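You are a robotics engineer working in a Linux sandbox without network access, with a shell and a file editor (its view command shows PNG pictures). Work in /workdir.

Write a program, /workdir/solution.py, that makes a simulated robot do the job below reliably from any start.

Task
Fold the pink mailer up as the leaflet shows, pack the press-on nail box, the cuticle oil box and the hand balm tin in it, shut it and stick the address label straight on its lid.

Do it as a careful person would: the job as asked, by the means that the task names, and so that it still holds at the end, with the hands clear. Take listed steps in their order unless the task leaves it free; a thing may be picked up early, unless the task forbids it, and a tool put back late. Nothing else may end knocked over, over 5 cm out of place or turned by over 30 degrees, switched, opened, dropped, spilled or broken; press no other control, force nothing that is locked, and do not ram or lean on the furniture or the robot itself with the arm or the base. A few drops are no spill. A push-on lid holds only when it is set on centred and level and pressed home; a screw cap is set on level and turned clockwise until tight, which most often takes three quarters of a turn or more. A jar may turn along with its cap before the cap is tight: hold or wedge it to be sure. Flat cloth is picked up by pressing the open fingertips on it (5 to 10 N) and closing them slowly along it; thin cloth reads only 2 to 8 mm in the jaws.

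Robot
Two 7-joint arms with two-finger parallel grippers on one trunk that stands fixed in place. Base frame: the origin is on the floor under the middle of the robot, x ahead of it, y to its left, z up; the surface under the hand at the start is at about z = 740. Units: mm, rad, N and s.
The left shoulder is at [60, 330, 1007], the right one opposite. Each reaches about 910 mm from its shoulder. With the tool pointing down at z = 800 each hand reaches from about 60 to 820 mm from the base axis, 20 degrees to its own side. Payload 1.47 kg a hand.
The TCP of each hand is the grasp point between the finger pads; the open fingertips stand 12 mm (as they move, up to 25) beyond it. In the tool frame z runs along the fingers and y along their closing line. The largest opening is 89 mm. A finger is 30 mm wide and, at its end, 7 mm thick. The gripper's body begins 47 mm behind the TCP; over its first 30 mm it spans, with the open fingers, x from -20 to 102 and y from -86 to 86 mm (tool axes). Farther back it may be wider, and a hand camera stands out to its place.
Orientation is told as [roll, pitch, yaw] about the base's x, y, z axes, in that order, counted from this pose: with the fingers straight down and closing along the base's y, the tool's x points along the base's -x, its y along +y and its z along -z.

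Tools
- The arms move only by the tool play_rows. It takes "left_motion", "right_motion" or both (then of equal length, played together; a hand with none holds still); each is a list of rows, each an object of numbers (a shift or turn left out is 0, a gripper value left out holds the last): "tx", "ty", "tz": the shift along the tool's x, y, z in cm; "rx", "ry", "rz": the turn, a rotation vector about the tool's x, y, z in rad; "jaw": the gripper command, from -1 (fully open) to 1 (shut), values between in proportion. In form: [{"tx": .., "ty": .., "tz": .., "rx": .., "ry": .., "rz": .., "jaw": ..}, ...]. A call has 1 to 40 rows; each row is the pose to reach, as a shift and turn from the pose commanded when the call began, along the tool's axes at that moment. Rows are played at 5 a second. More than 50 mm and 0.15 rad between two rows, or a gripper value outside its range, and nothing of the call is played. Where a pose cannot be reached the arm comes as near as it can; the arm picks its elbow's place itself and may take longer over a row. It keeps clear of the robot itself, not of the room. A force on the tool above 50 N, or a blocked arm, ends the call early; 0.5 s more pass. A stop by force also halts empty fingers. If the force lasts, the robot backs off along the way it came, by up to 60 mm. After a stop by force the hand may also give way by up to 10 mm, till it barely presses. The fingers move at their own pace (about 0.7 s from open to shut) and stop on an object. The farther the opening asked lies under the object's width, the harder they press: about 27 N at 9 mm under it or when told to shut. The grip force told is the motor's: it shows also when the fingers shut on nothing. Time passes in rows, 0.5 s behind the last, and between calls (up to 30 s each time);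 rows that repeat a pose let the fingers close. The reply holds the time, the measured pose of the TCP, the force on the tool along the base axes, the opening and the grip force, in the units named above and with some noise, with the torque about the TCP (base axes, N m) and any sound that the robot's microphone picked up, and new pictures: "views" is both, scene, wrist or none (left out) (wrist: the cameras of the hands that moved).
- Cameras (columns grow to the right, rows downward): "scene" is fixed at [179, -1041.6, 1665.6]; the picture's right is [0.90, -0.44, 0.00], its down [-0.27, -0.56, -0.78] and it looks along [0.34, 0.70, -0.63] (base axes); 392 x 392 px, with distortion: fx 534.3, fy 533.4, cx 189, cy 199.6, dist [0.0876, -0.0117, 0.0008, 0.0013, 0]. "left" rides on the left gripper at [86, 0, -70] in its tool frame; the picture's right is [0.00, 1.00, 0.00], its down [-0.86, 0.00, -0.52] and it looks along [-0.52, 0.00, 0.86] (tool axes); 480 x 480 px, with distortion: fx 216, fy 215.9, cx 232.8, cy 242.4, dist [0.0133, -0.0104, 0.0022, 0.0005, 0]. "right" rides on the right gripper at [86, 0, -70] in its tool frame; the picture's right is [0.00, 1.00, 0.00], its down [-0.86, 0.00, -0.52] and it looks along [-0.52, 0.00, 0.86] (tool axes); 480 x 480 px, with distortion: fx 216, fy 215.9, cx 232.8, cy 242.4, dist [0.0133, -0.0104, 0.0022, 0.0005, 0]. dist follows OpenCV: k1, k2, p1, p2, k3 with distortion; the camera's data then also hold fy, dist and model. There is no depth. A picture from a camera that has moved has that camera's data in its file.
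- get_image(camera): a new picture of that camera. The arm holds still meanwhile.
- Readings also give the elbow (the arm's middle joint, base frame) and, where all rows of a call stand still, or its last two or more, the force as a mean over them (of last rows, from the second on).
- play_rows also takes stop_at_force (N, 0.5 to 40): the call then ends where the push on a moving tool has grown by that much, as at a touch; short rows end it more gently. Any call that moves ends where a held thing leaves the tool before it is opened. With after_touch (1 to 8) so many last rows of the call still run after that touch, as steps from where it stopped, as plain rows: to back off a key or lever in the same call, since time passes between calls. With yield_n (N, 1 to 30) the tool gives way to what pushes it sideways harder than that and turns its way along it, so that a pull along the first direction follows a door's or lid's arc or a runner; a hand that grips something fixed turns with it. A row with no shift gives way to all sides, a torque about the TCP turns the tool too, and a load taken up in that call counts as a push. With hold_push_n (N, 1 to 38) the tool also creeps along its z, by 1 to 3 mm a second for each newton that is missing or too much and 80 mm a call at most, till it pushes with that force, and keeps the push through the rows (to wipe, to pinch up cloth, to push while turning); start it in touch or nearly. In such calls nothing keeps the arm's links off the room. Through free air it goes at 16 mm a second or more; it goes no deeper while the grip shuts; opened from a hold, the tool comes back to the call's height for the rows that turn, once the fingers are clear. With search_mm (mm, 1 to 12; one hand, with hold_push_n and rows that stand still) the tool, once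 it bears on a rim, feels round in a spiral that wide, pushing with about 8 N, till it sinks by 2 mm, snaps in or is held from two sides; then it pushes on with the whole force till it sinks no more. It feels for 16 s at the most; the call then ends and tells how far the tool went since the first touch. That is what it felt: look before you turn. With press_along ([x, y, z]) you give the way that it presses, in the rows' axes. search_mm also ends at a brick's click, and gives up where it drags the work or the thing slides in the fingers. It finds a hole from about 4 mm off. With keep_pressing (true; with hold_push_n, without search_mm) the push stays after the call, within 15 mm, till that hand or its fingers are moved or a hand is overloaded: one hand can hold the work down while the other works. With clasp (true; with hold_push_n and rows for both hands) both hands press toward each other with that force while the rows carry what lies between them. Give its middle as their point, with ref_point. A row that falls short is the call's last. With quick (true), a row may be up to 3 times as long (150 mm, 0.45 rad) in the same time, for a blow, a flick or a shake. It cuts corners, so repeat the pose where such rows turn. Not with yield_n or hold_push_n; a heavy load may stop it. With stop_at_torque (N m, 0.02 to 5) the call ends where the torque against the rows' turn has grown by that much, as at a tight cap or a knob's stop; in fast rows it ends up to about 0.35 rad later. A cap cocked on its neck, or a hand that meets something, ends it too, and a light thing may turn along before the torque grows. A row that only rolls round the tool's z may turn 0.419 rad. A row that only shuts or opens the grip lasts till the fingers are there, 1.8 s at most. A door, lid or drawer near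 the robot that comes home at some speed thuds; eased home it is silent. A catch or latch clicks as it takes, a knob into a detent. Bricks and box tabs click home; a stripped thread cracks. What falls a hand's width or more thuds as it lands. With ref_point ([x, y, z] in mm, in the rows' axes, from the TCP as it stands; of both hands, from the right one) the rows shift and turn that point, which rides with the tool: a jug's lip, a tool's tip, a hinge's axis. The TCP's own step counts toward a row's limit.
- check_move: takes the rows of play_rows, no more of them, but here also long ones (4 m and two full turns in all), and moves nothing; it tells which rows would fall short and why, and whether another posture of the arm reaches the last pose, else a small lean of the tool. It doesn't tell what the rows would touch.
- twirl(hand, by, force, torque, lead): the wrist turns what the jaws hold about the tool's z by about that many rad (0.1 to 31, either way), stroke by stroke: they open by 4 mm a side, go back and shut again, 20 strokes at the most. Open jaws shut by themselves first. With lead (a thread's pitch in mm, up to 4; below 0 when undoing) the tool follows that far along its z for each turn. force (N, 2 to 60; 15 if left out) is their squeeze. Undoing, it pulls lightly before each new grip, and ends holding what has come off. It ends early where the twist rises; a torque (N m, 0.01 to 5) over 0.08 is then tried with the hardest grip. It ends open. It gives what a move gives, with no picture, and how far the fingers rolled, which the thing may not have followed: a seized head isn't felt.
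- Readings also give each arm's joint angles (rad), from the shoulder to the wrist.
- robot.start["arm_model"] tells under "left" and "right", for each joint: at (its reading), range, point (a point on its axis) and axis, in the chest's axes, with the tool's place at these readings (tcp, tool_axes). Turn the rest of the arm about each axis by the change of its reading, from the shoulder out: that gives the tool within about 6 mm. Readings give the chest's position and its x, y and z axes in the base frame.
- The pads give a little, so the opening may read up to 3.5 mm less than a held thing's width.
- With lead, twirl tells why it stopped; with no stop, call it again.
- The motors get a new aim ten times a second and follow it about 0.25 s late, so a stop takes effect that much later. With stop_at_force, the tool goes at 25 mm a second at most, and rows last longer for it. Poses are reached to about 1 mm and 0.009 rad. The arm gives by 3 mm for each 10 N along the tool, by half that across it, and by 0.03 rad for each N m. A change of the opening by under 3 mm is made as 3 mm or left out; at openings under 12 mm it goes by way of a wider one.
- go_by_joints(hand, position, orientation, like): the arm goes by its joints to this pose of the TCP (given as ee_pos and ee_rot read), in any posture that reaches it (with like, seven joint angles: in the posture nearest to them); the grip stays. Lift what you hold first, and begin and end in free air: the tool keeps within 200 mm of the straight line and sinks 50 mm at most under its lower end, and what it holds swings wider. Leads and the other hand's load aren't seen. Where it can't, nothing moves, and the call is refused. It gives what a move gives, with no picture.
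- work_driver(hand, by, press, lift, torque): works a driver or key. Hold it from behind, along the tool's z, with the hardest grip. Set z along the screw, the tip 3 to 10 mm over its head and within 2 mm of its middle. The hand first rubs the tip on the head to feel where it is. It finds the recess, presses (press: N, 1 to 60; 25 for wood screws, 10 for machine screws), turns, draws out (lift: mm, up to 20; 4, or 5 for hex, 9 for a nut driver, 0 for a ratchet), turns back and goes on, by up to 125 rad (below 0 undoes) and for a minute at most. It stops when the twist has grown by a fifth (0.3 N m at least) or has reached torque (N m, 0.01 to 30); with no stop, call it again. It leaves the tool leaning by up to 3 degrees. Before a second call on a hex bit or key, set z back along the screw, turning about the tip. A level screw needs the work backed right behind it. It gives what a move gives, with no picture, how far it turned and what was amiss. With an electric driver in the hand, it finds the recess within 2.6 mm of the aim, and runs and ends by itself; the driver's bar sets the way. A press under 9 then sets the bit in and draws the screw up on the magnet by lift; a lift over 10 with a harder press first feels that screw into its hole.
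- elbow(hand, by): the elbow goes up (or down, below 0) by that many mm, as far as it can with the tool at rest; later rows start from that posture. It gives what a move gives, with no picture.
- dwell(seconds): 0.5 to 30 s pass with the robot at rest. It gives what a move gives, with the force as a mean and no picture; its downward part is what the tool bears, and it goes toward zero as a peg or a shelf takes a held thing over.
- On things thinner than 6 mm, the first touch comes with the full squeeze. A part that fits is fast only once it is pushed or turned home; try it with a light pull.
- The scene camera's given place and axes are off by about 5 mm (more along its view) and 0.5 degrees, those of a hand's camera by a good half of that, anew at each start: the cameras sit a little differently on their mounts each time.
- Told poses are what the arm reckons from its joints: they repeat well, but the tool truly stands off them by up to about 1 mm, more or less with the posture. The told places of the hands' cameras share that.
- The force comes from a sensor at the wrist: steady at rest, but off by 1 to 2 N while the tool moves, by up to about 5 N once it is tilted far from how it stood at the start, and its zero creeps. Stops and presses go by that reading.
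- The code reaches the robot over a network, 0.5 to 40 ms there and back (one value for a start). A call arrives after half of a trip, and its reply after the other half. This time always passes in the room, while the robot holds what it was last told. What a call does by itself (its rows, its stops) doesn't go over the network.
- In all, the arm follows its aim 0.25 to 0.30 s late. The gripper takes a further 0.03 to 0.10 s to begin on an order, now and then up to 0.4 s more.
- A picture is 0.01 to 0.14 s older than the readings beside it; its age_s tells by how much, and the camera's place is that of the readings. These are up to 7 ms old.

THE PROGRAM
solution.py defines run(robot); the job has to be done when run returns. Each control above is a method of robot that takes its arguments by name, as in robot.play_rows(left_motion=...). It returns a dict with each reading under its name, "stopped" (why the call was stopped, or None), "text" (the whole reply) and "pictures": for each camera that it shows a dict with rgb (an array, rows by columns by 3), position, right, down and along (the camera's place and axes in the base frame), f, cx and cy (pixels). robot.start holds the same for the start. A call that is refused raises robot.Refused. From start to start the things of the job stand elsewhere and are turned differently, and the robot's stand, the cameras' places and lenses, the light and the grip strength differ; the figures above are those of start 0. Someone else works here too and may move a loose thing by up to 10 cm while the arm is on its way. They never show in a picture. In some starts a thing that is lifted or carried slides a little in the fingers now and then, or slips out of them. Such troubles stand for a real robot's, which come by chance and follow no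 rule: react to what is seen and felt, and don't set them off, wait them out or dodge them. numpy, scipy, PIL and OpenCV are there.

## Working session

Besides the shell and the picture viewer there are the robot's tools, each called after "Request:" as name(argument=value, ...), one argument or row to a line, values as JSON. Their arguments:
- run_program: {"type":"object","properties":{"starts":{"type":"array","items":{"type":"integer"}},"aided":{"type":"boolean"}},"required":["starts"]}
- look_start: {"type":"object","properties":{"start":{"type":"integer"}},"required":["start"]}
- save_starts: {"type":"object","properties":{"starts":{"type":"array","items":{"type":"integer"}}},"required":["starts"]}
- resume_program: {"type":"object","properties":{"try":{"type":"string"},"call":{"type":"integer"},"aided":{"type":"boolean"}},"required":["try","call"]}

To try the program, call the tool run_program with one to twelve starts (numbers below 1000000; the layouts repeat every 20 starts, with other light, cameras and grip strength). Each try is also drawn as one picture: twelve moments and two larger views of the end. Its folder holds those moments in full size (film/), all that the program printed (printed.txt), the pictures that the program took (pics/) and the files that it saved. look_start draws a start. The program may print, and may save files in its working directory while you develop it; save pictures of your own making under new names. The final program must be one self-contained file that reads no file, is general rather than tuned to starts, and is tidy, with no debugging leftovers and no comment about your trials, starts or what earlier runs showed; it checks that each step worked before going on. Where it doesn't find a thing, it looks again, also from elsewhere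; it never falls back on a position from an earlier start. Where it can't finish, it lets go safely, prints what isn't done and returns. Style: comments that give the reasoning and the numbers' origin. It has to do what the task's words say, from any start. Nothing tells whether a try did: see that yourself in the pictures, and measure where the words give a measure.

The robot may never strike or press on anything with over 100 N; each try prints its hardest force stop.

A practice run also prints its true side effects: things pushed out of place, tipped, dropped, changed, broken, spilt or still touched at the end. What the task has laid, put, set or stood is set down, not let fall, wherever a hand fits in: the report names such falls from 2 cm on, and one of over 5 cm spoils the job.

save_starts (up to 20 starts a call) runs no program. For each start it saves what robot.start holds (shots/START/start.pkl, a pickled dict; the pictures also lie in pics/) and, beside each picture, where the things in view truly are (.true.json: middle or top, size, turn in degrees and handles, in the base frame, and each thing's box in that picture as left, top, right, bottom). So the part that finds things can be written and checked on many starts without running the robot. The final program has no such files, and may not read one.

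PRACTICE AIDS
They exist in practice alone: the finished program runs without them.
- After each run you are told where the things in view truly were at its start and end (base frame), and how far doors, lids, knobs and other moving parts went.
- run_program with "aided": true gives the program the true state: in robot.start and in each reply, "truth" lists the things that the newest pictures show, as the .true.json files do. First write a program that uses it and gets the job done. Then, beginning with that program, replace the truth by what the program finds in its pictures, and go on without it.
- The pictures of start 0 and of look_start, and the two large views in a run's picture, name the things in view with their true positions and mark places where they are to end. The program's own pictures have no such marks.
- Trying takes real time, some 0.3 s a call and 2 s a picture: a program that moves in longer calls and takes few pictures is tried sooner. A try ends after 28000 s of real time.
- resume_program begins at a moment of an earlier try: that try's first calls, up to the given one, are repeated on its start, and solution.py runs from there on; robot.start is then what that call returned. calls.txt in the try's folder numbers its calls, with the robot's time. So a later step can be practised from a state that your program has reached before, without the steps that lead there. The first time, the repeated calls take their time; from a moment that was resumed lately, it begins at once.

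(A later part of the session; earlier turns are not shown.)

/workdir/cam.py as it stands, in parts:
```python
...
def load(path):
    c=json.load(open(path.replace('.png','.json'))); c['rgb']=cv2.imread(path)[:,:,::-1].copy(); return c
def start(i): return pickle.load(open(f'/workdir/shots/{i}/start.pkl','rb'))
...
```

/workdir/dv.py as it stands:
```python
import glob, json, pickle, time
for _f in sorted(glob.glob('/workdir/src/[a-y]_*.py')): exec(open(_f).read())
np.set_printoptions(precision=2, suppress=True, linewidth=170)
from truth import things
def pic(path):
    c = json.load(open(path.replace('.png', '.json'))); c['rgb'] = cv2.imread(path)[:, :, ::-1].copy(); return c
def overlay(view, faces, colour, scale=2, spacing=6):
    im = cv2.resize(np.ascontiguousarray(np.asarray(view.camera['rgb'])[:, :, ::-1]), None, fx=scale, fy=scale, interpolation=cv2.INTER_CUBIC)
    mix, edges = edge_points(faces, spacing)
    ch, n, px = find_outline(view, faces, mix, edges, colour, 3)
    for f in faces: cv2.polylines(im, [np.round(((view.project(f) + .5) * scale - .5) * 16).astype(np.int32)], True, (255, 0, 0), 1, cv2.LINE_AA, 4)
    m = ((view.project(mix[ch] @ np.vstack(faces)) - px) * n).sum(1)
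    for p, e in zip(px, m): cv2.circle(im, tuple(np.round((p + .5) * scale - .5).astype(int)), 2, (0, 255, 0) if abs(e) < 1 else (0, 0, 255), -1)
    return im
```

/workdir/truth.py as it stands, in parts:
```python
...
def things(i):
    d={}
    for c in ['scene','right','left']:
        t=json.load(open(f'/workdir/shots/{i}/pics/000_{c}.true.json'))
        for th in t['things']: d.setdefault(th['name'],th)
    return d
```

```bash
cd /workdir; for n in 040 041 053 054; do echo "=== $n"; awk '/^def run\(/{c++} c==1{print} /^# ---- dev|^_run/{if(c==1) exit}' runs/${n}_start0/solution.py | head -70; done; echo; cat m_label_exp.py | head -80
```

```text
=== 040
def run(robot):
    b = Bot(robot)
    F = Fr(*truth_frame(b.last))
    b.go(left=up(b.cmd['left'], 120), right=up(b.cmd['right'], 120)); fly(b, right=(np.array([450, -300, 1000.]), R0, 0), left=(np.array([520, 200, 1020.]), R0, 89), views='both')
    T0 = {t['name']: t for t in b.last['truth']}; b.r.start['truth'] = list(T0.values())
    pick(b, 'left', 'press-on nail box', 52, 17); place(b, 'left', F, -34, 2, 52, 17)
    pick(b, 'left', 'cuticle oil box', 26, 20); place(b, 'left', F, 25, 5, 26, 20, slide=-21)
    pick(b, 'left', 'hand balm tin', 50, 18); place(b, 'left', F, 46, 0, 50, 18, turn=55); state(b); goods(b, F)
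    H = lambda w: F(T([74, LV, 112], sideQ(1), 0))[:2] + (w,)
    fly(b, right=back(H(40), 90), left=(np.array([480, 50, 1020.]), rot(Z, 270) @ R0, 0)); b.go(right=H(40)); b.go(right=H(0), n=5, views='both'); state(b, 'hold')
    flapfold(b, 'left', -1, F, 130)
    b.go(left=up(b.cmd['left'], np.array([30, 150, 30])))
    wing(b, -1, 'left', F, 150)
    offl = wingpinch(b, 'left', -1, F)
    b.go(right=H(30), n=4); b.go(right=back(H(30), 90)); state(b, 'released')
    wing(b, 1, 'right', F, 176)
    offl(); b.go(left=up(b.cmd['left'], 100), right=up(b.cmd['right'], np.array([0, -80, 60])), views='both'); state(b, 'creased')
    F = Fr(*truth_frame(b.last))
    C = lambda al, tf, r=30, out=0: F(cage2(al, tf, -1, r, out))
    g = C(86, 52, 30); g = wide(g, g[2] + 16)
    fly(b, left=up(g, 50)); b.go(left=g, views='both'); state(b, 'over')
    keys = [(86, 62, 30), (70, 75, 32), (50, 90, 30), (35, 104, 26), (24, 108, 22), (17, 104, 18)]
    for k0, k1 in zip(keys, keys[1:]):
        b.play({'left': [C(*k) for k in lerp_rows([k0, k1], 4)]}, views='both'); state(b, str(k1))
    b.play({'left': [F(cage(a, -1, 10)) for a in (14, 11, 8, 6)]}, views='both', stop_at_force=15); state(b, 'cage 6')
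    b.play({'left': [F(cage(a, -1, 10)) for a in (4, 2, 1, 0, -1, -2, -3)]}, views='both', stop_at_force=15); state(b, 'cage 0')
    b.go(left=up(b.cmd['left'], 60), step=5, views='both'); state(b, 'free')
=== 041
def run(robot):
    b = Bot(robot)
    F = Fr([451, 14, 740], rot(Z, -90))
    H = lambda w: F(T([74, LV, 112], sideQ(1), 0))[:2] + (w,)
    fly(b, right=back(H(40), 90), left=(np.array([480, 50, 1020.]), rot(Z, 270) @ R0, 0)); b.go(right=H(40)); b.go(right=H(0), n=5, views='both'); state(b, 'hold')
    flapfold(b, 'left', -1, F, 160)
    b.go(left=up(b.cmd['left'], np.array([30, 150, 30])))
    wing(b, -1, 'left', F, 150)
    offl = wingpinch(b, 'left', -1, F)
    b.go(right=H(30), n=4); b.go(right=back(H(30), 90)); state(b, 'released')
    wing(b, 1, 'right', F, 190)
    offl(); b.go(left=up(b.cmd['left'], 100), right=up(b.cmd['right'], np.array([0, -80, 60])), views='both'); state(b, 'creased')
    F = Fr(*truth_frame(b.last))
    C = lambda al, tf, r=30, out=0: F(cage2(al, tf, -1, r, out))
    g = C(86, 66, 30); g = wide(g, g[2] + 16)
    fly(b, left=up(g, 50)); b.go(left=g, views='both'); state(b, 'over')
    keys = [(86, 72, 30), (70, 80, 32), (50, 90, 30), (35, 102, 28), (24, 106, 24), (17, 102, 19)]
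    for k0, k1 in zip(keys, keys[1:]):
        b.play({'left': [C(*k) for k in lerp_rows([k0, k1], 4)]}, views='both'); state(b, str(k1))
    b.play({'left': [F(cage(a, -1, 10)) for a in (14, 11, 8, 6)]}, views='both', stop_at_force=15); state(b, 'cage 6')
    b.play({'left': [F(cage(a, -1, 10)) for a in (4, 2, 1, 0, -1, -2, -3)]}, views='both', stop_at_force=15); state(b, 'cage 0')
    b.go(left=up(b.cmd['left'], 60), step=5, views='both'); state(b, 'free')
=== 053
def run(robot):
    b = Bot(robot); b.rep('start')
    L = Fr([532, -436, 815.3], rot(Z, -99)); F = Fr(*truth_frame(b.last))
    def l2(tag, L=L):
        t = thing(b, 'address label'); print(tag, L.M.T @ (np.array(t['centre']) - L.c), t['foot_top_z'], t['yaw'], t['tilt'], 'F', L.M.T @ b.force('right'), b.last['right_grip_width'], b.force('left'))
    fly(b, right=up(L(LG(45, 24)), 120), left=(np.array([470, 200, 1000.]), rot(Z, 180) @ R0, 0), views='scene'); b.rep('above', ['right'])
    g = back(L(LG(0, 24)), 35); b.go(right=up(g, 50)); b.go(right=g); b.rep('beside', ['right'])
    b.go(right=L(LG(0, 24)), views='wrist'); b.go(right=L(LG(0, 0)), n=5, views='wrist'); l2('shut')
    for a in (10, 20, 30, 40):
        b.go(right=L(LG(a)), n=3, views='wrist'); l2(a)
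    for e in (8, 16, 24, 32, 40):
        b.go(right=L(LG(40, hinge=(-16 + 32 * cs(e)[0], 0, 32 * cs(e)[1]))), n=3, views='wrist'); l2(e)
    h0 = np.array([-16 + 32 * cs(40)[0], 0, 32 * cs(40)[1]])
    for e in (8, 16, 24, 32, 40):
        b.go(right=L(LG(40, hinge=h0 + (-32 + 32 * cs(e)[0], 0, 32 * cs(e)[1]))), n=3, views='wrist'); l2(e)
    b.go(right=up(b.cmd['right'], 40), views='both'); l2('free')
    b.go(right=L(LG(10, hinge=(16, 0, 80))), views='both'); l2('level')
    Tg = Fr(F.pt(20, 0, 62.5), F.M)
    b.go(right=Tg(LG(10, hinge=(16, 0, 70))), views='both'); l2('over', Tg); b.rep('over', ['right'])
=== 054
def run(robot):
    b = Bot(robot)
    F = Fr([455, 6, 740], rot(Z, -86)); Tg = Fr(F.pt(20, 0, 62.5), F.M @ rot(Z, -3))
    def l2(tag, L=Tg):
        t = thing(b, 'address label'); print(tag, L.M.T @ (np.array(t['centre']) - L.c), t['foot_top_z'], t['yaw'], t['tilt'], 'F', L.M.T @ b.force('right'), b.last['right_grip_width'], b.force('left'))
    Ql = aim([0.35, 0, -1], -X); P = lambda u, v, w: F(T([20 + u, v, 62.5 + w], Ql, 0))
    fly(b, left=P(-32, 0, 70))
    b.go(right=Tg(LG(10, hinge=(9.3, 0, 34))), views='wrist'); l2('near')
    for e in (26, 22, 18, 14, 10, 6, 3, 0):
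        b.go(right=Tg(LG(np.interp(e, [3, 26], [40, 10]), hinge=(-48 + 63.8 * cs(e)[0], 0, 63.8 * cs(e)[1]))), n=2, views='wrist'); l2(e)
    b.go(left=P(-32, 0, 5)); b.press('left', 10); b.go(right=b.cmd['right'] + (0,), views='both'); l2('pressed')
    b.go(right=b.cmd['right'] + (8,), n=4, views='both'); l2('open')
    for k in (5, 10, 20):
        b.go(right=back(b.cmd['right'], k), n=2, views='both'); l2('back')
    b.go(right=up(b.cmd['right'], 40), left=up(b.cmd['left'], 60), views='both'); l2('off'); state(b)

def LG(a, w=0, hinge=(16, 0, 0), depth=12):
    g = T([48 - depth, -27, 0], aim(-X, Y), 0)
    return up(about(g, -Y, (16, 0, 0), a), np.array(hinge, float) - [16, 0, 0])[:2] + (w,)
def run(robot):
    b = Bot(robot)
    F = Fr([455, 6, 740], rot(Z, -86)); Tg = Fr(F.pt(20, 0, 62.5), F.M @ rot(Z, -3))
    def l2(tag, L=Tg):
        t = thing(b, 'address label'); print(tag, L.M.T @ (np.array(t['centre']) - L.c), t['foot_top_z'], t['yaw'], t['tilt'], 'F', L.M.T @ b.force('right'), b.last['right_grip_width'], b.force('left'))
    Ql = aim([0.35, 0, -1], -X); P = lambda u, v, w: F(T([20 + u, v, 62.5 + w], Ql, 0))
    fly(b, left=P(-32, 0, 70))
    b.go(right=Tg(LG(10, hinge=(9.3, 0, 34))), views='wrist'); l2('near')
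    for e in (26, 22, 18, 14, 10, 6, 3, 0):
        b.go(right=Tg(LG(np.interp(e, [3, 26], [40, 10]), hinge=(-48 + 63.8 * cs(e)[0], 0, 63.8 * cs(e)[1]))), n=2, views='wrist'); l2(e)
    b.go(left=P(-32, 0, 5)); b.press('left', 10); b.go(right=b.cmd['right'] + (0,), views='both'); l2('pressed')
    b.go(right=b.cmd['right'] + (8,), n=4, views='both'); l2('open')
    for k in (5, 10, 20):
        b.go(right=back(b.cmd['right'], k), n=2, views='both'); l2('back')
    b.go(right=up(b.cmd['right'], 40), left=up(b.cmd['left'], 60), views='both'); l2('off'); state(b)
```

```bash
cd /workdir; cat kin.py; cat geo.py; cat truth.py; cat mont.py; cat crop.py; cat pr.sh; ls runs | tail -20; cat x_cal.py
```

```text
class Arm:
    def __init__(s, start, h):
        m = start['arm_model'][h]
        C = np.array(start['chest axes'], float); c = np.array(start['chest position'], float)
        s.q0 = np.array(m['at']); s.lim = np.array(m['range'])
        s.pt = np.array(m['point']) @ C + c
        s.ax = np.array(m['axis']) @ C; s.ax /= np.linalg.norm(s.ax, axis=1)[:, None]
        s.tcp = np.array(m['tcp']) @ C + c
        s.R = Rot.from_matrix((np.array(m['tool_axes']) @ C).T).as_matrix()
        s.Kx = np.array([[[0, -a[2], a[1]], [a[2], 0, -a[0]], [-a[1], a[0], 0]] for a in s.ax]); s.K2 = s.Kx @ s.Kx
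    def fk(s, q):
        d = q - s.q0
        E = np.eye(3) + np.sin(d)[:, None, None] * s.Kx + (1 - np.cos(d))[:, None, None] * s.K2
        R = np.eye(3); t = np.zeros(3); P = np.zeros((7, 3)); A = np.zeros((7, 3))
        for i in range(7):
            P[i] = R @ s.pt[i] + t; A[i] = R @ s.ax[i]
            R = R @ E[i]; t = P[i] - R @ s.pt[i]
        return R @ s.tcp + t, R @ s.R, P, A
    def ik(s, p, Q, q, margin=0.05, it=60):
        q = np.array(q, float); lo, hi = s.lim[:, 0] + margin, s.lim[:, 1] - margin
        for k in range(it):
            p1, Q1, P, A = s.fk(q)
            e = np.r_[(p - p1) / 300, cv2.Rodrigues(Q @ Q1.T)[0].ravel()]
            if np.abs(e).max() < 3e-4: return q, True
            J = np.vstack([np.cross(A, p1 - P).T / 300, A.T])
            free = np.ones(7)
            for _ in range(3):
                Jf = J * free
                dq = Jf.T @ np.linalg.solve(Jf @ Jf.T + 2e-3 * np.eye(6), e)
                out = ((q + dq < lo) & (dq < 0) & (q < lo + 1e-3)) | ((q + dq > hi) & (dq > 0) & (q > hi - 1e-3))
                if not out.any(): break
                free[out] = 0
            q = np.clip(q + dq * min(1, 0.3 / (np.abs(dq).max() + 1e-9)), lo, hi)
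        return q, False
# offline collision model, all in the mailer frame (u,v,w), table top w=0
TH=2.6
def H(axis,pt,deg):
    R=rot(axis,deg); pt=np.array(pt,float); A=np.eye(4); A[:3,:3]=R; A[:3,3]=pt-R@pt; return A
def panels(a):
    g=lambda k:a.get(k,0); h=TH/2; out={}
    out['base']=(np.eye(4),[(-98.2,-59),(98.2,-59),(98.2,59),(-98.2,59)])
    F=H(-X,(0,-59,h),g('FW')); Bk=H(X,(0,59,h),g('BW')); Ld=Bk@H(X,(0,118,h),g('L')); Tk=Ld@H(X,(0,232,h),g('TF'))
    out['FW']=(F,[(-94.8,-117.6),(94.8,-117.6),(94.8,-59),(-94.8,-59)])
    out['BW']=(Bk,[(-94.8,59),(94.8,59),(94.8,118),(-94.8,118)])
    out['L']=(Ld,[(-87.5,118),(87.5,118),(87.5,232),(-87.5,232)])
    out['TF']=(Tk,[(-82,232),(82,232),(82,268),(77,279),(66,284),(-66,284),(-77,279),(-82,268)])
    for s,n in ((1,'R'),(-1,'L')):
        m=lambda P:[(s*u,v) for u,v in P]
        O=H(-s*Y,(s*98.2,0,h),g(n+'OW')); Tp=O@H(-s*Y,(s*157.3,0,h),g(n+'WT')); I=Tp@H(-s*Y,(s*164.1,0,h),g(n+'IW'))
        out[n+'OW']=(O,m([(98.2,-59),(157.3,-59),(157.3,59),(98.2,59)]))
        out[n+'WT']=(Tp,m([(157.3,-55.5),(164.1,-55.5),(164.1,55.5),(157.3,55.5)]))
        out[n+'IW']=(I,m([(164.1,-55.5),(221.5,-52.5),(221.5,52.5),(164.1,55.5)]))
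        ear=[(94.8,61.2),(146,61.2),(149,64),(149,99.5),(124,113),(94.8,115.5)]
        out[n+'FE']=(F@H(-s*Y,(s*94.8,0,h),g(n+'FE')),m([(u,-v) for u,v in ear]))
        out[n+'BE']=(Bk@H(-s*Y,(s*94.8,0,h),g(n+'BE')),m(ear))
        out[n+'LW']=(Ld@H(-s*Y,(s*87.5,0,h),g(n+'LW')),m([(87.5,120),(100,124),(114,134),(126,149),(135,168),(135,207),(87.5,224)]))
    return out
def hand_boxes(w):
    t=tipz(w); B=[]
    def box(n,lo,hi,R=np.eye(3)): lo,hi=np.array(lo,float),np.array(hi,float); B.append((n,(lo+hi)/2,np.abs(hi-lo)/2,R))
    def bar(n,a,b,hx,hy):
        a,b=np.array([0,*a],float),np.array([0,*b],float); d=b-a; L=np.linalg.norm(d); d/=L
        B.append((n,(a+b)/2,np.array([hx,hy,L/2]),np.c_[X,np.cross(d,X),d]))
    for s,n in ((1,'+'),(-1,'-')):
        y=w/2
        box('pad'+n,(-15,s*y,t-38),(15,s*(y+6),t)); box('rib'+n,(-8,s*(y+6),t-42),(8,s*(y+12.6),t-7.5))
        bar('link'+n,(s*(y+8),t-41),(s*(y+24),t-59),13,6); bar('knuckle'+n,(s*(y+20),t-58),(s*(y+44-w*0.08),t-68),10,7)
        bar('inner'+n,(s*(y+9),t-44),(s*18,-55),13,6); bar('outer'+n,(s*(y+42-w*0.08),t-68),(s*40,-95),8,7)
    box('palm',(-22,-50,-47),(22,50,-65)); box('body',(-30,-54,-65),(30,54,-150)); box('wrist',(-42,-42,-150),(42,42,-290))
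    box('xbox',(-58,-20,-80),(-28,20,-130)); box('cam',(66,-16,-52),(106,16,-92)); box('camarm',(30,-6,-80),(80,6,-125))
    return B
def box_pts(c,h,R,step=5):
    g=[np.linspace(-x,x,max(2,int(2*x/step)+2)) for x in h]
    P=np.stack(np.meshgrid(*g,indexing='ij'),-1).reshape(-1,3)
    P=P[(np.abs(np.abs(P)-h)<1e-6).any(1)]
    return P@R.T+c
_hp={}
def hand_pts(w):
    k=round(w)
    if k not in _hp:
        Ps=[];ns=[]
        for n,c,h,R in hand_boxes(k):
            P=box_pts(c,h,R,2.5 if n[:3] in('pad','rib') else 5 if h.max()<30 else 9); Ps.append(P); ns+=[n]*len(P)
        _hp[k]=(np.vstack(Ps),np.array(ns))
    return _hp[k]
def sd_box(P,c,h,R):
    d=np.abs((P-c)@R)-h; return np.linalg.norm(np.maximum(d,0),axis=1)+np.minimum(d.max(1),0)
def sd_panel(P,A,poly):
    q=(P-A[:3,3])@A[:3,:3]; poly=np.array(poly,float); e=np.roll(poly,-1,0)-poly; n=np.c_[e[:,1],-e[:,0]]; n/=np.linalg.norm(n,axis=1)[:,None]
    if ((poly.mean(0)-poly[0])@n[0])>0: n=-n
    d=np.c_[(q[:,:2]@n.T-(poly*n).sum(1)).max(1),np.abs(q[:,2]-TH/2)-TH/2]
    return np.linalg.norm(np.maximum(d,0),axis=1)+np.minimum(d.max(1),0)
def clear(pose,a=None,other=None,edge=-1e4,within=8,base=np.eye(4)):
    p,Q,w=pose; P,ns=hand_pts(w); P=P@Q.T+p; res=[]
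    def add(n,d):
        i=d.argmin()
        if d[i]<(within if n!='hand' else 40): res.append((round(float(d[i]),1),n,str(ns[i])))
    add('table',sd_box(P,np.array([0,edge+1e4,-15]),np.array([1e4,1e4,15]),np.eye(3)) if edge>-1e4 else P[:,2])
    if a is not None:
        for n,(A,poly) in panels(a).items(): add(n,sd_panel(P,base@A,poly))
    if other is not None:
        p2,Q2,w2=other; add('hand',np.min([sd_box(P,Q2@c+p2,h,Q2@R) for n,c,h,R in hand_boxes(w2)],0))
    return ' '.join('%s/%s:%s'%(n,k,d) for d,n,k in sorted(res))
def draw(a,poses,views=((-70,25),(-20,25)),s=1.1,size=520,edge=None,ctr=(0,20,70),base=np.eye(4)):
    faces=[]
    for n,(A,poly) in panels(a).items():
        A=base@A; faces.append((np.array([[u,v,TH/2] for u,v in poly])@A[:3,:3].T+A[:3,3],(190,170,250)))
    for k,(p,Q,w) in enumerate(poses):
        for n,c,h,R in hand_boxes(w):
            for ax in range(3):
                for sg in(-1,1):
                    i,j=[x for x in range(3) if x!=ax]; F=np.zeros((4,3)); F[:,ax]=sg*h[ax]; F[:,i]=np.array([-1,1,1,-1])*h[i]; F[:,j]=np.array([-1,-1,1,1])*h[j]
                    faces.append(((F@R.T+c)@Q.T+p,(90,90,90) if n not in('palm','body','wrist') else [(240,220,200),(200,240,210)][k%2]))
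    out=[]
    for az,el in views:
        d=np.array([np.cos(np.radians(az))*np.cos(np.radians(el)),np.sin(np.radians(az))*np.cos(np.radians(el)),np.sin(np.radians(el))]); r=np.cross(Z,d); r/=np.linalg.norm(r); up=np.cross(d,r)
        im=np.full((size,size,3),255,np.uint8); zb=np.full((size,size),-1e9); yy,xx=np.mgrid[:size,:size]
        for F,col in faces:
            F=F-ctr; q=np.c_[F@r*s+size/2,size/2-F@up*s]; z=F@d; m=np.zeros((size,size),np.uint8); cv2.fillPoly(m,[q.round().astype(np.int32)],1); cv2.polylines(m,[q.round().astype(np.int32)],True,2)
            k=np.linalg.lstsq(np.c_[q,np.ones(len(q))],z,rcond=None)[0]; zz=np.clip(k[0]*xx+k[1]*yy+k[2],z.min(),z.max())+(m==2)*1.0; vis=(m>0)&(zz>zb); zb[vis]=zz[vis]; im[vis]=col; im[vis&(m==2)]=0
        out.append(im)
    return np.hstack(out)
import json
def things(i):
    d={}
    for c in ['scene','right','left']:
        t=json.load(open(f'/workdir/shots/{i}/pics/000_{c}.true.json'))
        for th in t['things']: d.setdefault(th['name'],th)
    return d
import sys,glob,cv2,numpy as np,os
# mont.py run cam size idx...   (idx: picture numbers, or 'last:N')
run=sorted(glob.glob('/workdir/runs/%s*'%sys.argv[1]))[-1] if sys.argv[1]!='-' else sorted(glob.glob('/workdir/runs/*'))[-1]
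cams=sys.argv[2].split(','); S=int(sys.argv[3])
fs=sorted(f for f in glob.glob(run+'/pics/*.png') if any(f.endswith(c+'.png') for c in cams))
a=sys.argv[4:]
if a and a[0].startswith('last'): fs=fs[-int(a[0][5:]):]
elif a: fs=[f for f in fs if int(os.path.basename(f)[:3]) in map(int,a)]
ims=[cv2.resize(cv2.imread(f),(S,S),interpolation=cv2.INTER_AREA if S<400 else cv2.INTER_CUBIC) for f in fs]
for im,f in zip(ims,fs): cv2.putText(im,os.path.basename(f)[:-4],(5,15),0,0.5,(0,255,255),1)
n=min(len(ims),max(1,1280//S))
while len(ims)%n: ims.append(ims[0]*0)
cv2.imwrite('/workdir/v/a.png',np.vstack([np.hstack(ims[i:i+n]) for i in range(0,len(ims),n)])); print(run,[os.path.basename(f) for f in fs])
import cv2,glob,numpy as np,sys
# crop.py cam x0 y0 size out idx...
run=sorted(glob.glob('/workdir/runs/*'))[-1]; cam=sys.argv[1]; x0,y0,sz,S=map(int,sys.argv[2:6])
fs=sorted(glob.glob(run+'/pics/*%s.png'%cam)); idx=[int(a) for a in sys.argv[6:]]
a=[cv2.resize((255*(cv2.imread(fs[i])[y0:y0+sz,x0:x0+sz]/255.)**0.75).astype(np.uint8),(S,S),interpolation=cv2.INTER_CUBIC) for i in idx]
n=min(len(a),1280//S)
while len(a)%n: a.append(a[0]*0)
cv2.imwrite('/workdir/v/a.png',np.vstack([np.hstack(a[i:i+n]) for i in range(0,len(a),n)]))
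#!/bin/bash
d=$(ls -d /workdir/runs/${1:-}* | tail -1); cut -c1-${3:-260} $d/printed.txt | sed -n "${2:-1,200}p"
040_start0
041_start0
042_start0
043_start0
044_start0
045_start0
046_start0
047_start0
048_start0
049_start0
050_start0
050_start3
050_start7
051_start7
052_start7
053_start0
054_start0
055_start0
055_start5
056_start5
def run(robot):
    arms = Arms(robot)
    m = [t for t in robot.start['truth'] if t['name'] == 'pink mailer'][0]; F = Frame(m['centre'][:2] + [740], m['yaw'])
    c = F.point(0, 50, 0)
    park = {s: Pose(vec(400, -s * 380, 1050), DOWN, 0) for s in NAME}
    for s in (RIGHT, LEFT):
        arms.fly({-s: park[-s]})
        for yaw, h, lean in ((0, 230, 0), (90, 200, 0), (180, 230, 0), (180, 150, 30), (270, 200, 0), (270, 100, 0), (90, 100, 0), (0, 100, 0)):
            R = rot(X, s * lean) @ rot(Z, -s * yaw) @ DOWN
            arms.fly({s: Pose(c + Z * h + vec(0, -s * lean * 3, 0), R, 0)})
            robot.get_image(camera=NAME[s])
```

View /workdir/start0/pics/000_scene.png

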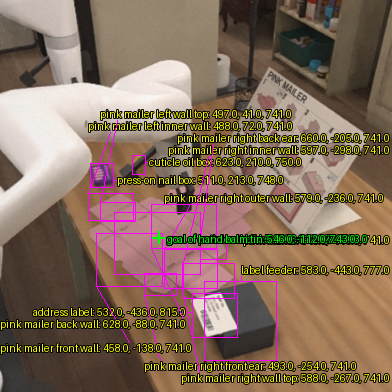

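```bash
cd /workdir; cat > /tmp/l.py <<'E'
exec(open('/workdir/dv.py').read())
E=json.load(open('edges.json'))
print(E if len(str(E))<600 else str(E)[:600])
for i in range(20):
    t=things(i); st=pickle.load(open(f'shots/{i}/start.pkl','rb'))
    def f(n):
        if n not in t: return '%-16s'%'-'
        return '%4d %4d %4d  '%(*t[n]['centre'][:2],t[n]['yaw'])
    print('%2d'%i,f('pink mailer'),f('address label'),f('press-on nail box'),f('cuticle oil box'),f('hand balm tin'),'L',np.array(st['left_ee_pos']).round().astype(int),'R',np.array(st['right_ee_pos']).round().astype(int), round(np.degrees(st['left_joint angles'][6])), round(np.degrees(st['right_joint angles'][6])))
t=things(0)
for k,v in t.items():
    if 'mailer ' not in k: print(k,{a:b for a,b in v.items() if a not in('name','box')})
print(t['pink mailer front wall'])
E
python3 /tmp/l.py; python3 - <<'E'
import cv2,numpy as np
ims=[np.hstack([cv2.resize(cv2.imread(f'/workdir/shots/{i}/pics/000_{c}.png'),(320,320),interpolation=cv2.INTER_AREA) for c in ('left','right')]) for i in (0,1,2,3)]
cv2.imwrite('/workdir/v/a.png',np.vstack([np.hstack(ims[:2]),np.hstack(ims[2:])]))
E
```

```text
{'0': 381, '1': 425, '2': 328, '3': 383, '4': 377, '5': 378, '6': 380, '7': 330, '8': 333, '9': 377, '10': 429, '11': 375, '12': 327, '13': 380, '14': 376, '15': 378, '16': 330, '17': 380, '18': 334, '19': 327}
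 0  543 -113  -74    532 -436  -99    511  213 -100    623  210   48    696  126  -86   L [ 444  132 1039] R [ 537 -246  987] -149 -150
 1  591 -167 -109    614 -435  -96    573  176   54    668  158  -67    765  102  -95   L [ 452   99 1010] R [ 400 -233 1083] -150 -139
 2  489  -63  -96    481 -393  -83    468  258  -52    557  268 -105    640  169 -104   L [ 402  228 1060] R [ 430 -171 1035] -145 -140
 3  553   11  -81    553 -314  -61    516  360 -118    615  373  -75    713  284  -83   L [ 552  346 1035] R [ 382  -86 1058] 157 -141
 4  552 -115  -78    558 -429  -95    544  143  173    630  234 -120    706  119  -99   L [ 429  174 1038] R [ 430 -172 1027] -153 -140
 5  541   91  -83    590 -250  -82    512  423   52    616  423    5    719  356  -84   L [ 492  441 1073] R [ 453  -94 1036] 156 -149
 6  550  -32  -98    538 -340  -96    516  259  -20    600  323  -97    698  213 -101   L [ 402  229 1057] R [ 448 -117  996] -157 -151
 7  506   24  -70    531 -294  -85    443  340  -18    549  312  112    639  301  -82   L [ 386  255 1082] R [ 456  -78 1026] -134 -148
 8  502  -87  -93    537 -437  -92    469  211  -91    577  215  -66    638  133  -90   L [ 444  129 1047] R [ 413 -210 1038] -148 -138
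 9  556  -98  -97    527 -396  -91    508  201   47    608  197 -104    686  189  -95   L [ 418  198 1055] R [ 362 -149 1081] -155 -139
10  592 -117 -112    656 -427 -103    588  176 -103    664  184  -82    737  145  -86   L [ 448  114 1014] R [ 570 -332 1019] -151 -152
11  566  -60 -103    538 -395  -90    506  219  -41    595  239  -92    702  168  -77   L [ 439  148 1068] R [ 415 -204 1039] -152 -138
12  487  -73  -73    524 -391  -86    515  199 -177    571  279  -37    663  185  -95   L [ 416  204 1036] R [ 425 -184 1055] -155 -139
13  567   63  -85    544 -252  -71    496  374  151    612  409  -74    716  350  -83   L [ 274  668 1049] R [ 454  -88 1006] 127 -149
14  558   16  -91    601 -344  -95    493  326   27    615  331   22    695  258  -82   L [ 416  204 1047] R [ 450 -106 1024] -155 -150
15  562   -9  -59    556 -308  -80    519  304    7    632  285  -88    695  259  -85   L [ 376  270 1085] R [ 454  -92 1017] -133 -149
16  496   41  -95    517 -253  -77    462  344  173    575  414 -143    626  315  -91   L [497 406 998] R [457 -71 985] 156 -147
17  560   21 -110    602 -306  -78    499  339   12    620  318 -110    706  291  -79   L [ 408  284 1053] R [ 438 -150 1037] -164 -141
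18  488    1  -76    484 -355  -74    475  316 -123    562  261  -83    631  247  -81   L [ 410  215 1059] R [ 437 -154 1050] -156 -140
19  507 -167  -57    482 -438 -100    451  178  115    555  234    9    639  122  -96   L [ 381  569 1063] R [ 396 -240 1081] 141 -139
pink mailer {'centre': [543.0, -113.0, 741.0], 'size': [196.0, 118.0, 3.0], 'yaw': -74.0, 'tilt': 0, 'foot_top_z': [740.0, 743.0]}
press-on nail box {'centre': [511.0, 213.0, 748.0], 'size': [85.0, 52.0, 17.0], 'yaw': -100.0, 'tilt': 0, 'foot_top_z': [740.0, 757.0]}
cuticle oil box {'centre': [623.0, 210.0, 750.0], 'size': [80.0, 26.0, 20.0], 'yaw': 48.0, 'tilt': 0, 'foot_top_z': [740.0, 760.0]}
hand balm tin {'centre': [696.0, 126.0, 749.0], 'size': [50.0, 50.0, 18.0], 'yaw': -86.0, 'tilt': 0, 'foot_top_z': [740.0, 758.0]}
address label {'centre': [532.0, -436.0, 815.0], 'size': [96.0, 64.0, 0.0], 'yaw': -99.0, 'tilt': 0, 'foot_top_z': [815.0, 816.0]}
label feeder {'centre': [583.0, -443.0, 777.0], 'size': [120.0, 118.0, 75.0], 'yaw': -99.0, 'tilt': 0, 'foot_top_z': [740.0, 815.0]}
{'name': 'pink mailer front wall', 'centre': [458.0, -138.0, 741.0], 'moves': 'turns', 'axis': [-0.28, 0.96, 0.0], 'pivot': [486.0, -130.0, 741.0], 'now': 0.0, 'shut_open': [90.0, 0.0], 'box': [96, 233, 162, 286]}
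```

View /workdir/v/a.png

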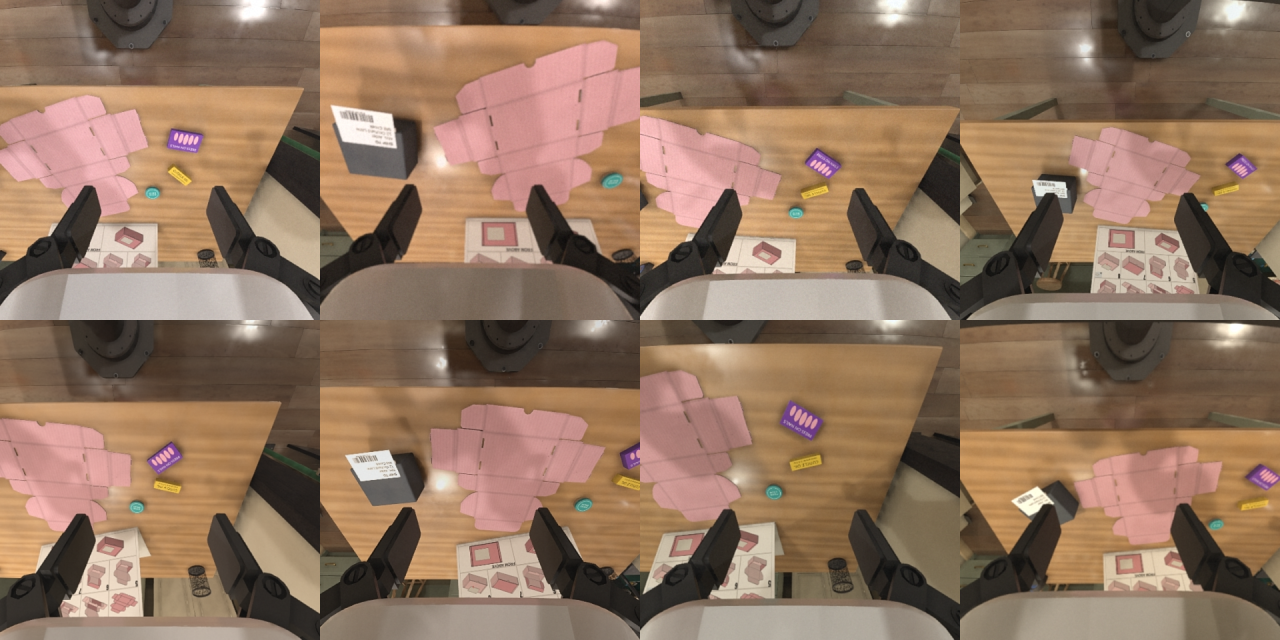

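```bash
cd /workdir; grep -h "short by" -r runs/*/log.txt | cut -c1-600 | sed 's/[0-9]\+/N/g' | awk '{ $1=""; print }' | sort | uniq -c | sort -rn | head -8 | cut -c1-520; echo; grep -h "heard" -r runs/03[2-3]*/log.txt runs/041*/log.txt | cut -c1-300 | head -5; echo; cut -c1-200 runs/027_start0/printed.txt | head -24;  cut -c1-220 runs/032_start0/printed.txt | head -30; python3 - <<'E'
import pickle
st=pickle.load(open('/workdir/shots/0/start.pkl','rb')); print(st.keys()); print({k:v for k,v in st['pictures']['left'].items() if k!='rgb'})
E
```

```text
      6  play_rows t=N.N {'l': N} {} !! left hand out of reach, approached as far as the arm can: row N (row N: joint N at its end (N is at the shoulder); short by N.N mm and N.N rad)
      5  ['right'] rows=N ['right hand out of reach, approached as far as the arm can: row N (row N: joint N at its end (N is at the shoulder); short by N.N mm and N.N rad)', "right joints allow a turn about the tool's z of: [N.N, -N.N]"]
      4  ['right'] rows=N ['right hand out of reach, approached as far as the arm can: row N (row N: joint N, N at its end (N is at the shoulder); short by N.N mm and N.N rad)', "right joints allow a turn about the tool's z of: [N.N, -N.N]"]
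      3  ['right'] rows=N ['right hand out of reach, approached as far as the arm can: row N (row N: joint N, N at its end (N is at the shoulder); short by N.N mm and N.N rad)', "right joints allow a turn about the tool's z of: [N.N, N.N]"]
      3  ['left'] rows=N ['left hand out of reach, approached as far as the arm can: row N (row N: the arm would meet the other arm; short by N.N mm and N.N rad)', "left joints allow a turn about the tool's z of: [N.N, -N.N]"]
      2  ['left'] rows=N ['left hand out of reach, approached as far as the arm can: row N (row N: the arm is stretched; short by N.N mm and N.N rad)', "left joints allow a turn about the tool's z of: [N.N, -N.N]"]
      2  ['left', 'right'] rows=N ["right hand out of reach, approached as far as the arm can: row N (row N: the arm would meet the robot's body; short by N.N mm and N.N rad)", "left joints allow a turn about the tool's z of: [N.N, -N.N]", "right joints allow a turn about the tool's z of: [N.N, N.N]"]

t=220.0 ['left'] rows=8 ["left joints allow a turn about the tool's z of: [1.396, -6.109]", 'heard: click, click']
t=263.0 ['right'] rows=8 ["right joints allow a turn about the tool's z of: [5.236, -1.222]", 'heard: click, click']

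   ! stopped in row 1 (right hand): the held thing left the tool; the commanded pose is now the measured one
dragged t=21 (486 -118 741 -86 0)  FL [ 0.2 -0.3 -0.1] FR [ 0.1 -0.1  0.2] w 88.8 70.1
   ! stopped in row 1 (right hand): the held thing left the tool; the commanded pose is now the measured one
dragged t=28 (479 -115 741 -88 0)  FL [ 0.2  0.  -0.1] FR [ 0.4 -0.2  0.2] w 88.8 70.1
before t=36 (479 -115 741 -88 0)  FL [-0.4 -1.4  0.7] FR [-5.8 -1.3 20.1] w 88.8 0.0
carried t=39 (489 -114 741 -91 0) FW=45 FL [-6.4  0.4  0.1] FR [ 2.  -0.4 18.4] w 89.3 0.0
gripped t=42 (490 -114 741 -92 0) FW=52 FL [ 1.9 -2.4  6.5] FR [ 0.9 -0.3 20.7] w 6.1 0.0
up t=44 (490 -114 741 -92 0) FW=82 FL [ 4.1 -1.9 11.6] FR [ 2.2  0.4 18.5] w 5.6 0.0
B up t=45 (488 -111 741 -89 0) FW=85 FL [ 1.4 -0.9 13.5] FR [ 0.3 -0.4  0.4] w 4.0 0.0
shifted t=47 (395 -107 742 -89 3) FW=91 FL [1.7 0.4 4.8] FR [ 0.4 -0.4  0.2] w 3.2 0.0
pressed t=50 (395 -107 741 -89 0) FW=88 FL [-0.5  2.8 11.6] FR [-7.4 -2.3 20. ] w 3.2 0.0
50 t=52 (413 -106 784 -90 45) BW=44 FW=46 FL [-2.3  1.7 -1.1] FR [-6.7 -1.8 20. ] w 2.9 0.0
100 t=55 (461 -106 800 -90 94) BW=94 FL [-5.9  7.3 12.2] FR [-2.  -1.  18.2] w 4.0 0.0
B off t=57 (464 -109 800 -90 95) BW=95 FW=-4 FL [-1.1  0.2  9.1] FR [ 0.3 -0.3 -0.2] w 3.2 0.0
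115 t=58 (480 -109 797 -90 110) BW=110 FW=-10 FL [ 2.2 -1.5 10.5] FR [ 0.3 -0.5  0.1] w 3.2 0.0
130 t=60 (491 -109 789 -89 128) FW=-18 FL [3.1 0.5 6.1] FR [ 0.2 -0.5  0.3] w 3.2 0.0
145 t=61 (500 -108 782 -89 142) FW=-21 LOW=-2 L=4 ROW=-2 FL [ 3.6  1.7 10.3] FR [ 0.2 -0.2  0.2] w 3.2 0.0
100 t=64 (467 -108 801 -89 92) BW=92 FW=-2 FL [ 0.2 -0.5  0.9] FR [ 0.3 -0.5 -0.2] w 3.2 0.0
70 t=67 (440 -107 797 -89 64) FW=-4 FL [-0.3 -1.4  0.7] FR [ 0.1 -0.5  0.1] w 2.9 0.0
down t=71 (391 -108 743 -89 7) BW=58 FW=96 FL [ 0.5 -0.5  4.2] FR [ 0.3 -0.6 -0.1] w 3.2 0.0
both (440 -63 742 -90 0) BW=66 FW=90 RBE=85 RFE=84 F [-1  0  3] [1 0 0] w 2.9 2.9
swapped (440 -97 742 -90 0) BW=67 FW=89 RBE=85 RFE=84 F [0 0 0] [0 0 1] w 24.8 3.2
front ear (440 -97 742 -90 0) FW=89 LFE=84 RBE=85 RFE=84 F [ 0  0 -1] [0 0 1] w 0.0 3.2
behind (440 -97 742 -90 1) FW=89 LBE=2 LFE=84 RBE=85 RFE=84 F [ 1  0 -1] [0 0 1] w 0.0 3.2
back ear over (441 -98 742 -90 1) BW=67 FW=89 LBE=166 LFE=84 RFE=84 F [-1  0  0] [ 1 -1  2] w 0.0 2.9
back ear (440 -97 742 -90 0) FW=89 LBE=85 LFE=84 RBE=85 RFE=84 F [ 0  0 -1] [1 0 1] w 0.0 3.2
k2 touch (440 -97 742 -90 1) BW=66 FW=89 LBE=86 LFE=84 RBE=85 RFE=84 F [0 0 4] [ 0 -1  1] w 60.5 3.2
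k2 dragged (440 -97 742 -90 0) FW=89 LBE=88 LFE=82 LLW=-2 RBE=85 RFE=84 F [3 0 5] [-1 -1  0] w 60.8 3.2
k2 pressed (439 -97 742 -90 0) FW=90 LBE=90 LFE=85 LLW=-2 RBE=85 RFE=84 F [ 0  2 13] [ 0 -1  0] w 62.1 2.9
[-93.8   1.6  55.9]
released (439 -97 741 -90 0) BW=88 FW=89 LBE=91 LFE=85 LLW=-3 L=-9 RBE=85 RFE=84 F [ 0  2 13] [ 0 -1  0] w 62.1 24.8
k1 (439 -97 741 -90 0) FW=87 LBE=92 LFE=87 LLW=-4 RBE=90 RFE=90 F [ 0  0 13] [-2 -1  4] w 62.1 2.9
   ! stopped in row 2 (left hand): the held thing left the tool; the commanded pose is now the measured one
k2 off (442 -97 742 -91 0) FW=87 LBE=85 LFE=80 LLW=-2 RBE=90 RFE=90 F [-1  1  0] [0 0 3] w 60.0 3.2
tilted (441 -98 750 -90 5) BW=89 FW=87 RBE=90 RFE=90 ROW=5 F [0 0 0] [0 0 0] w 0.0 2.9
under (441 -98 742 -90 0) FW=87 LIW=5 LOW=11 LWT=6 RBE=90 RFE=90 F [ 0  0 -1] [ 0 -1  1] w 0.0 3.2
(182, 54, 45, 0) (441 -97 743 -90 1) LFE=80 LIW=7 LOW=32 LWT=8 RBE=90 RFE=90 F [ 0  1 -2] [ 0 -1  2] w 0.0 3.2
(144, 81, 45, 0) (441 -98 742 -90 1) LFE=86 LIW=6 LOW=60 LWT=7 RBE=90 RFE=90 F [ 0  1 -1] [ 0 -1  1] w 0.0 3.2
(114.6, 81, 52, 25) (441 -98 742 -90 0) LBE=89 LFE=89 LIW=5 LOW=83 LWT=6 RBE=90 RFE=90 F [ 0  1 -1] [ 0 -1  0] w 24.3 3.2
(94, 68.5, 52, 46) (441 -99 742 -90 0) LBE=90 LFE=90 LIW=12 LOW=90 LWT=22 RBE=91 RFE=91 F [0 2 1] [ 0 -3  0] w 45.6 3.2
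(81.7, 54, 35, 47) (441 -99 742 -90 0) LBE=90 LFE=90 LIW=11 LOW=90 LWT=70 RBE=91 RFE=91 F [0 1 1] [ 0 -2  0] w 45.6 3.2
(80.4, 40.3, 20, 41) (441 -97 741 -90 0) LBE=90 LFE=90 LIW=12 LOW=90 LWT=99 RBE=90 RFE=90 F [ 0 -2  2] [-1  0  2] w 41.3 3.2
(84, 33, 10, 31) (441 -97 741 -90 0) LBE=90 LFE=90 LIW=33 LOW=90 LWT=100 RBE=90 RFE=90 F [0 0 4] [0 0 1] w 31.7 2.9
   ! stopped in row 4 (left hand): the held thing left the tool; the commanded pose is now the measured one
(85, 24, 4, 29) (441 -97 742 -90 0) FW=86 LBE=90 LFE=90 LIW=49 LOW=90 LWT=99 RBE=90 RFE=90 F [0 0 1] [0 0 1] w 29.6 2.9
(86, 16, 0, 30) (441 -97 742 -90 0) FW=86 LBE=90 LFE=90 LIW=56 LOW=90 LWT=99 RBE=90 RFE=90 F [ 0 -1  2] [0 1 1] w 29.6 3.2
pinch (441 -97 741 -90 0) FW=86 LBE=89 LFE=89 LIW=77 LOW=89 LWT=88 RBE=90 RFE=90 F [-1  1  6] [ 0 -1  2] w 21.6 2.9
open (441 -97 741 -90 0) FW=86 LBE=90 LFE=90 LIW=99 LOW=90 LWT=80 RBE=90 RFE=90 F [0 0 0] [-1  0  2] w 36.0 3.2
   ! heard: click, click
pinch (441 -97 742 -90 0) LBE=90 LFE=90 LIW=99 LOW=90 LWT=81 RBE=90 RFE=90 F [0 0 0] [0 0 1] w 9.1 3.2
dict_keys(['stopped', 'text', 'time', 'left_ee_pos', 'left_ee_rot', 'left_force', 'left_ft_torque', 'left_grip_width', 'left_finger_force', 'left_joint angles', 'left_elbow', 'right_ee_pos', 'right_ee_rot', 'right_force', 'right_ft_torque', 'right_grip_width', 'right_finger_force', 'right_joint angles', 'right_elbow', 'chest position', 'chest axes', 'pictures', 'arm_model'])
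{'position': array([ 358.5,  132. , 1109.1]), 'right': array([ 0.0013,  1.    , -0.0021]), 'down': array([ 0.8552, -0.    ,  0.5183]), 'along': array([ 0.5183, -0.0025, -0.8552]), 'f': 216.0, 'cx': 232.8, 'cy': 242.4, 'fy': 215.9, 'dist': array([ 0.0133, -0.0104,  0.0022,  0.0005,  0.    ]), 'model': 'radial', 'age_s': 0.031}
```

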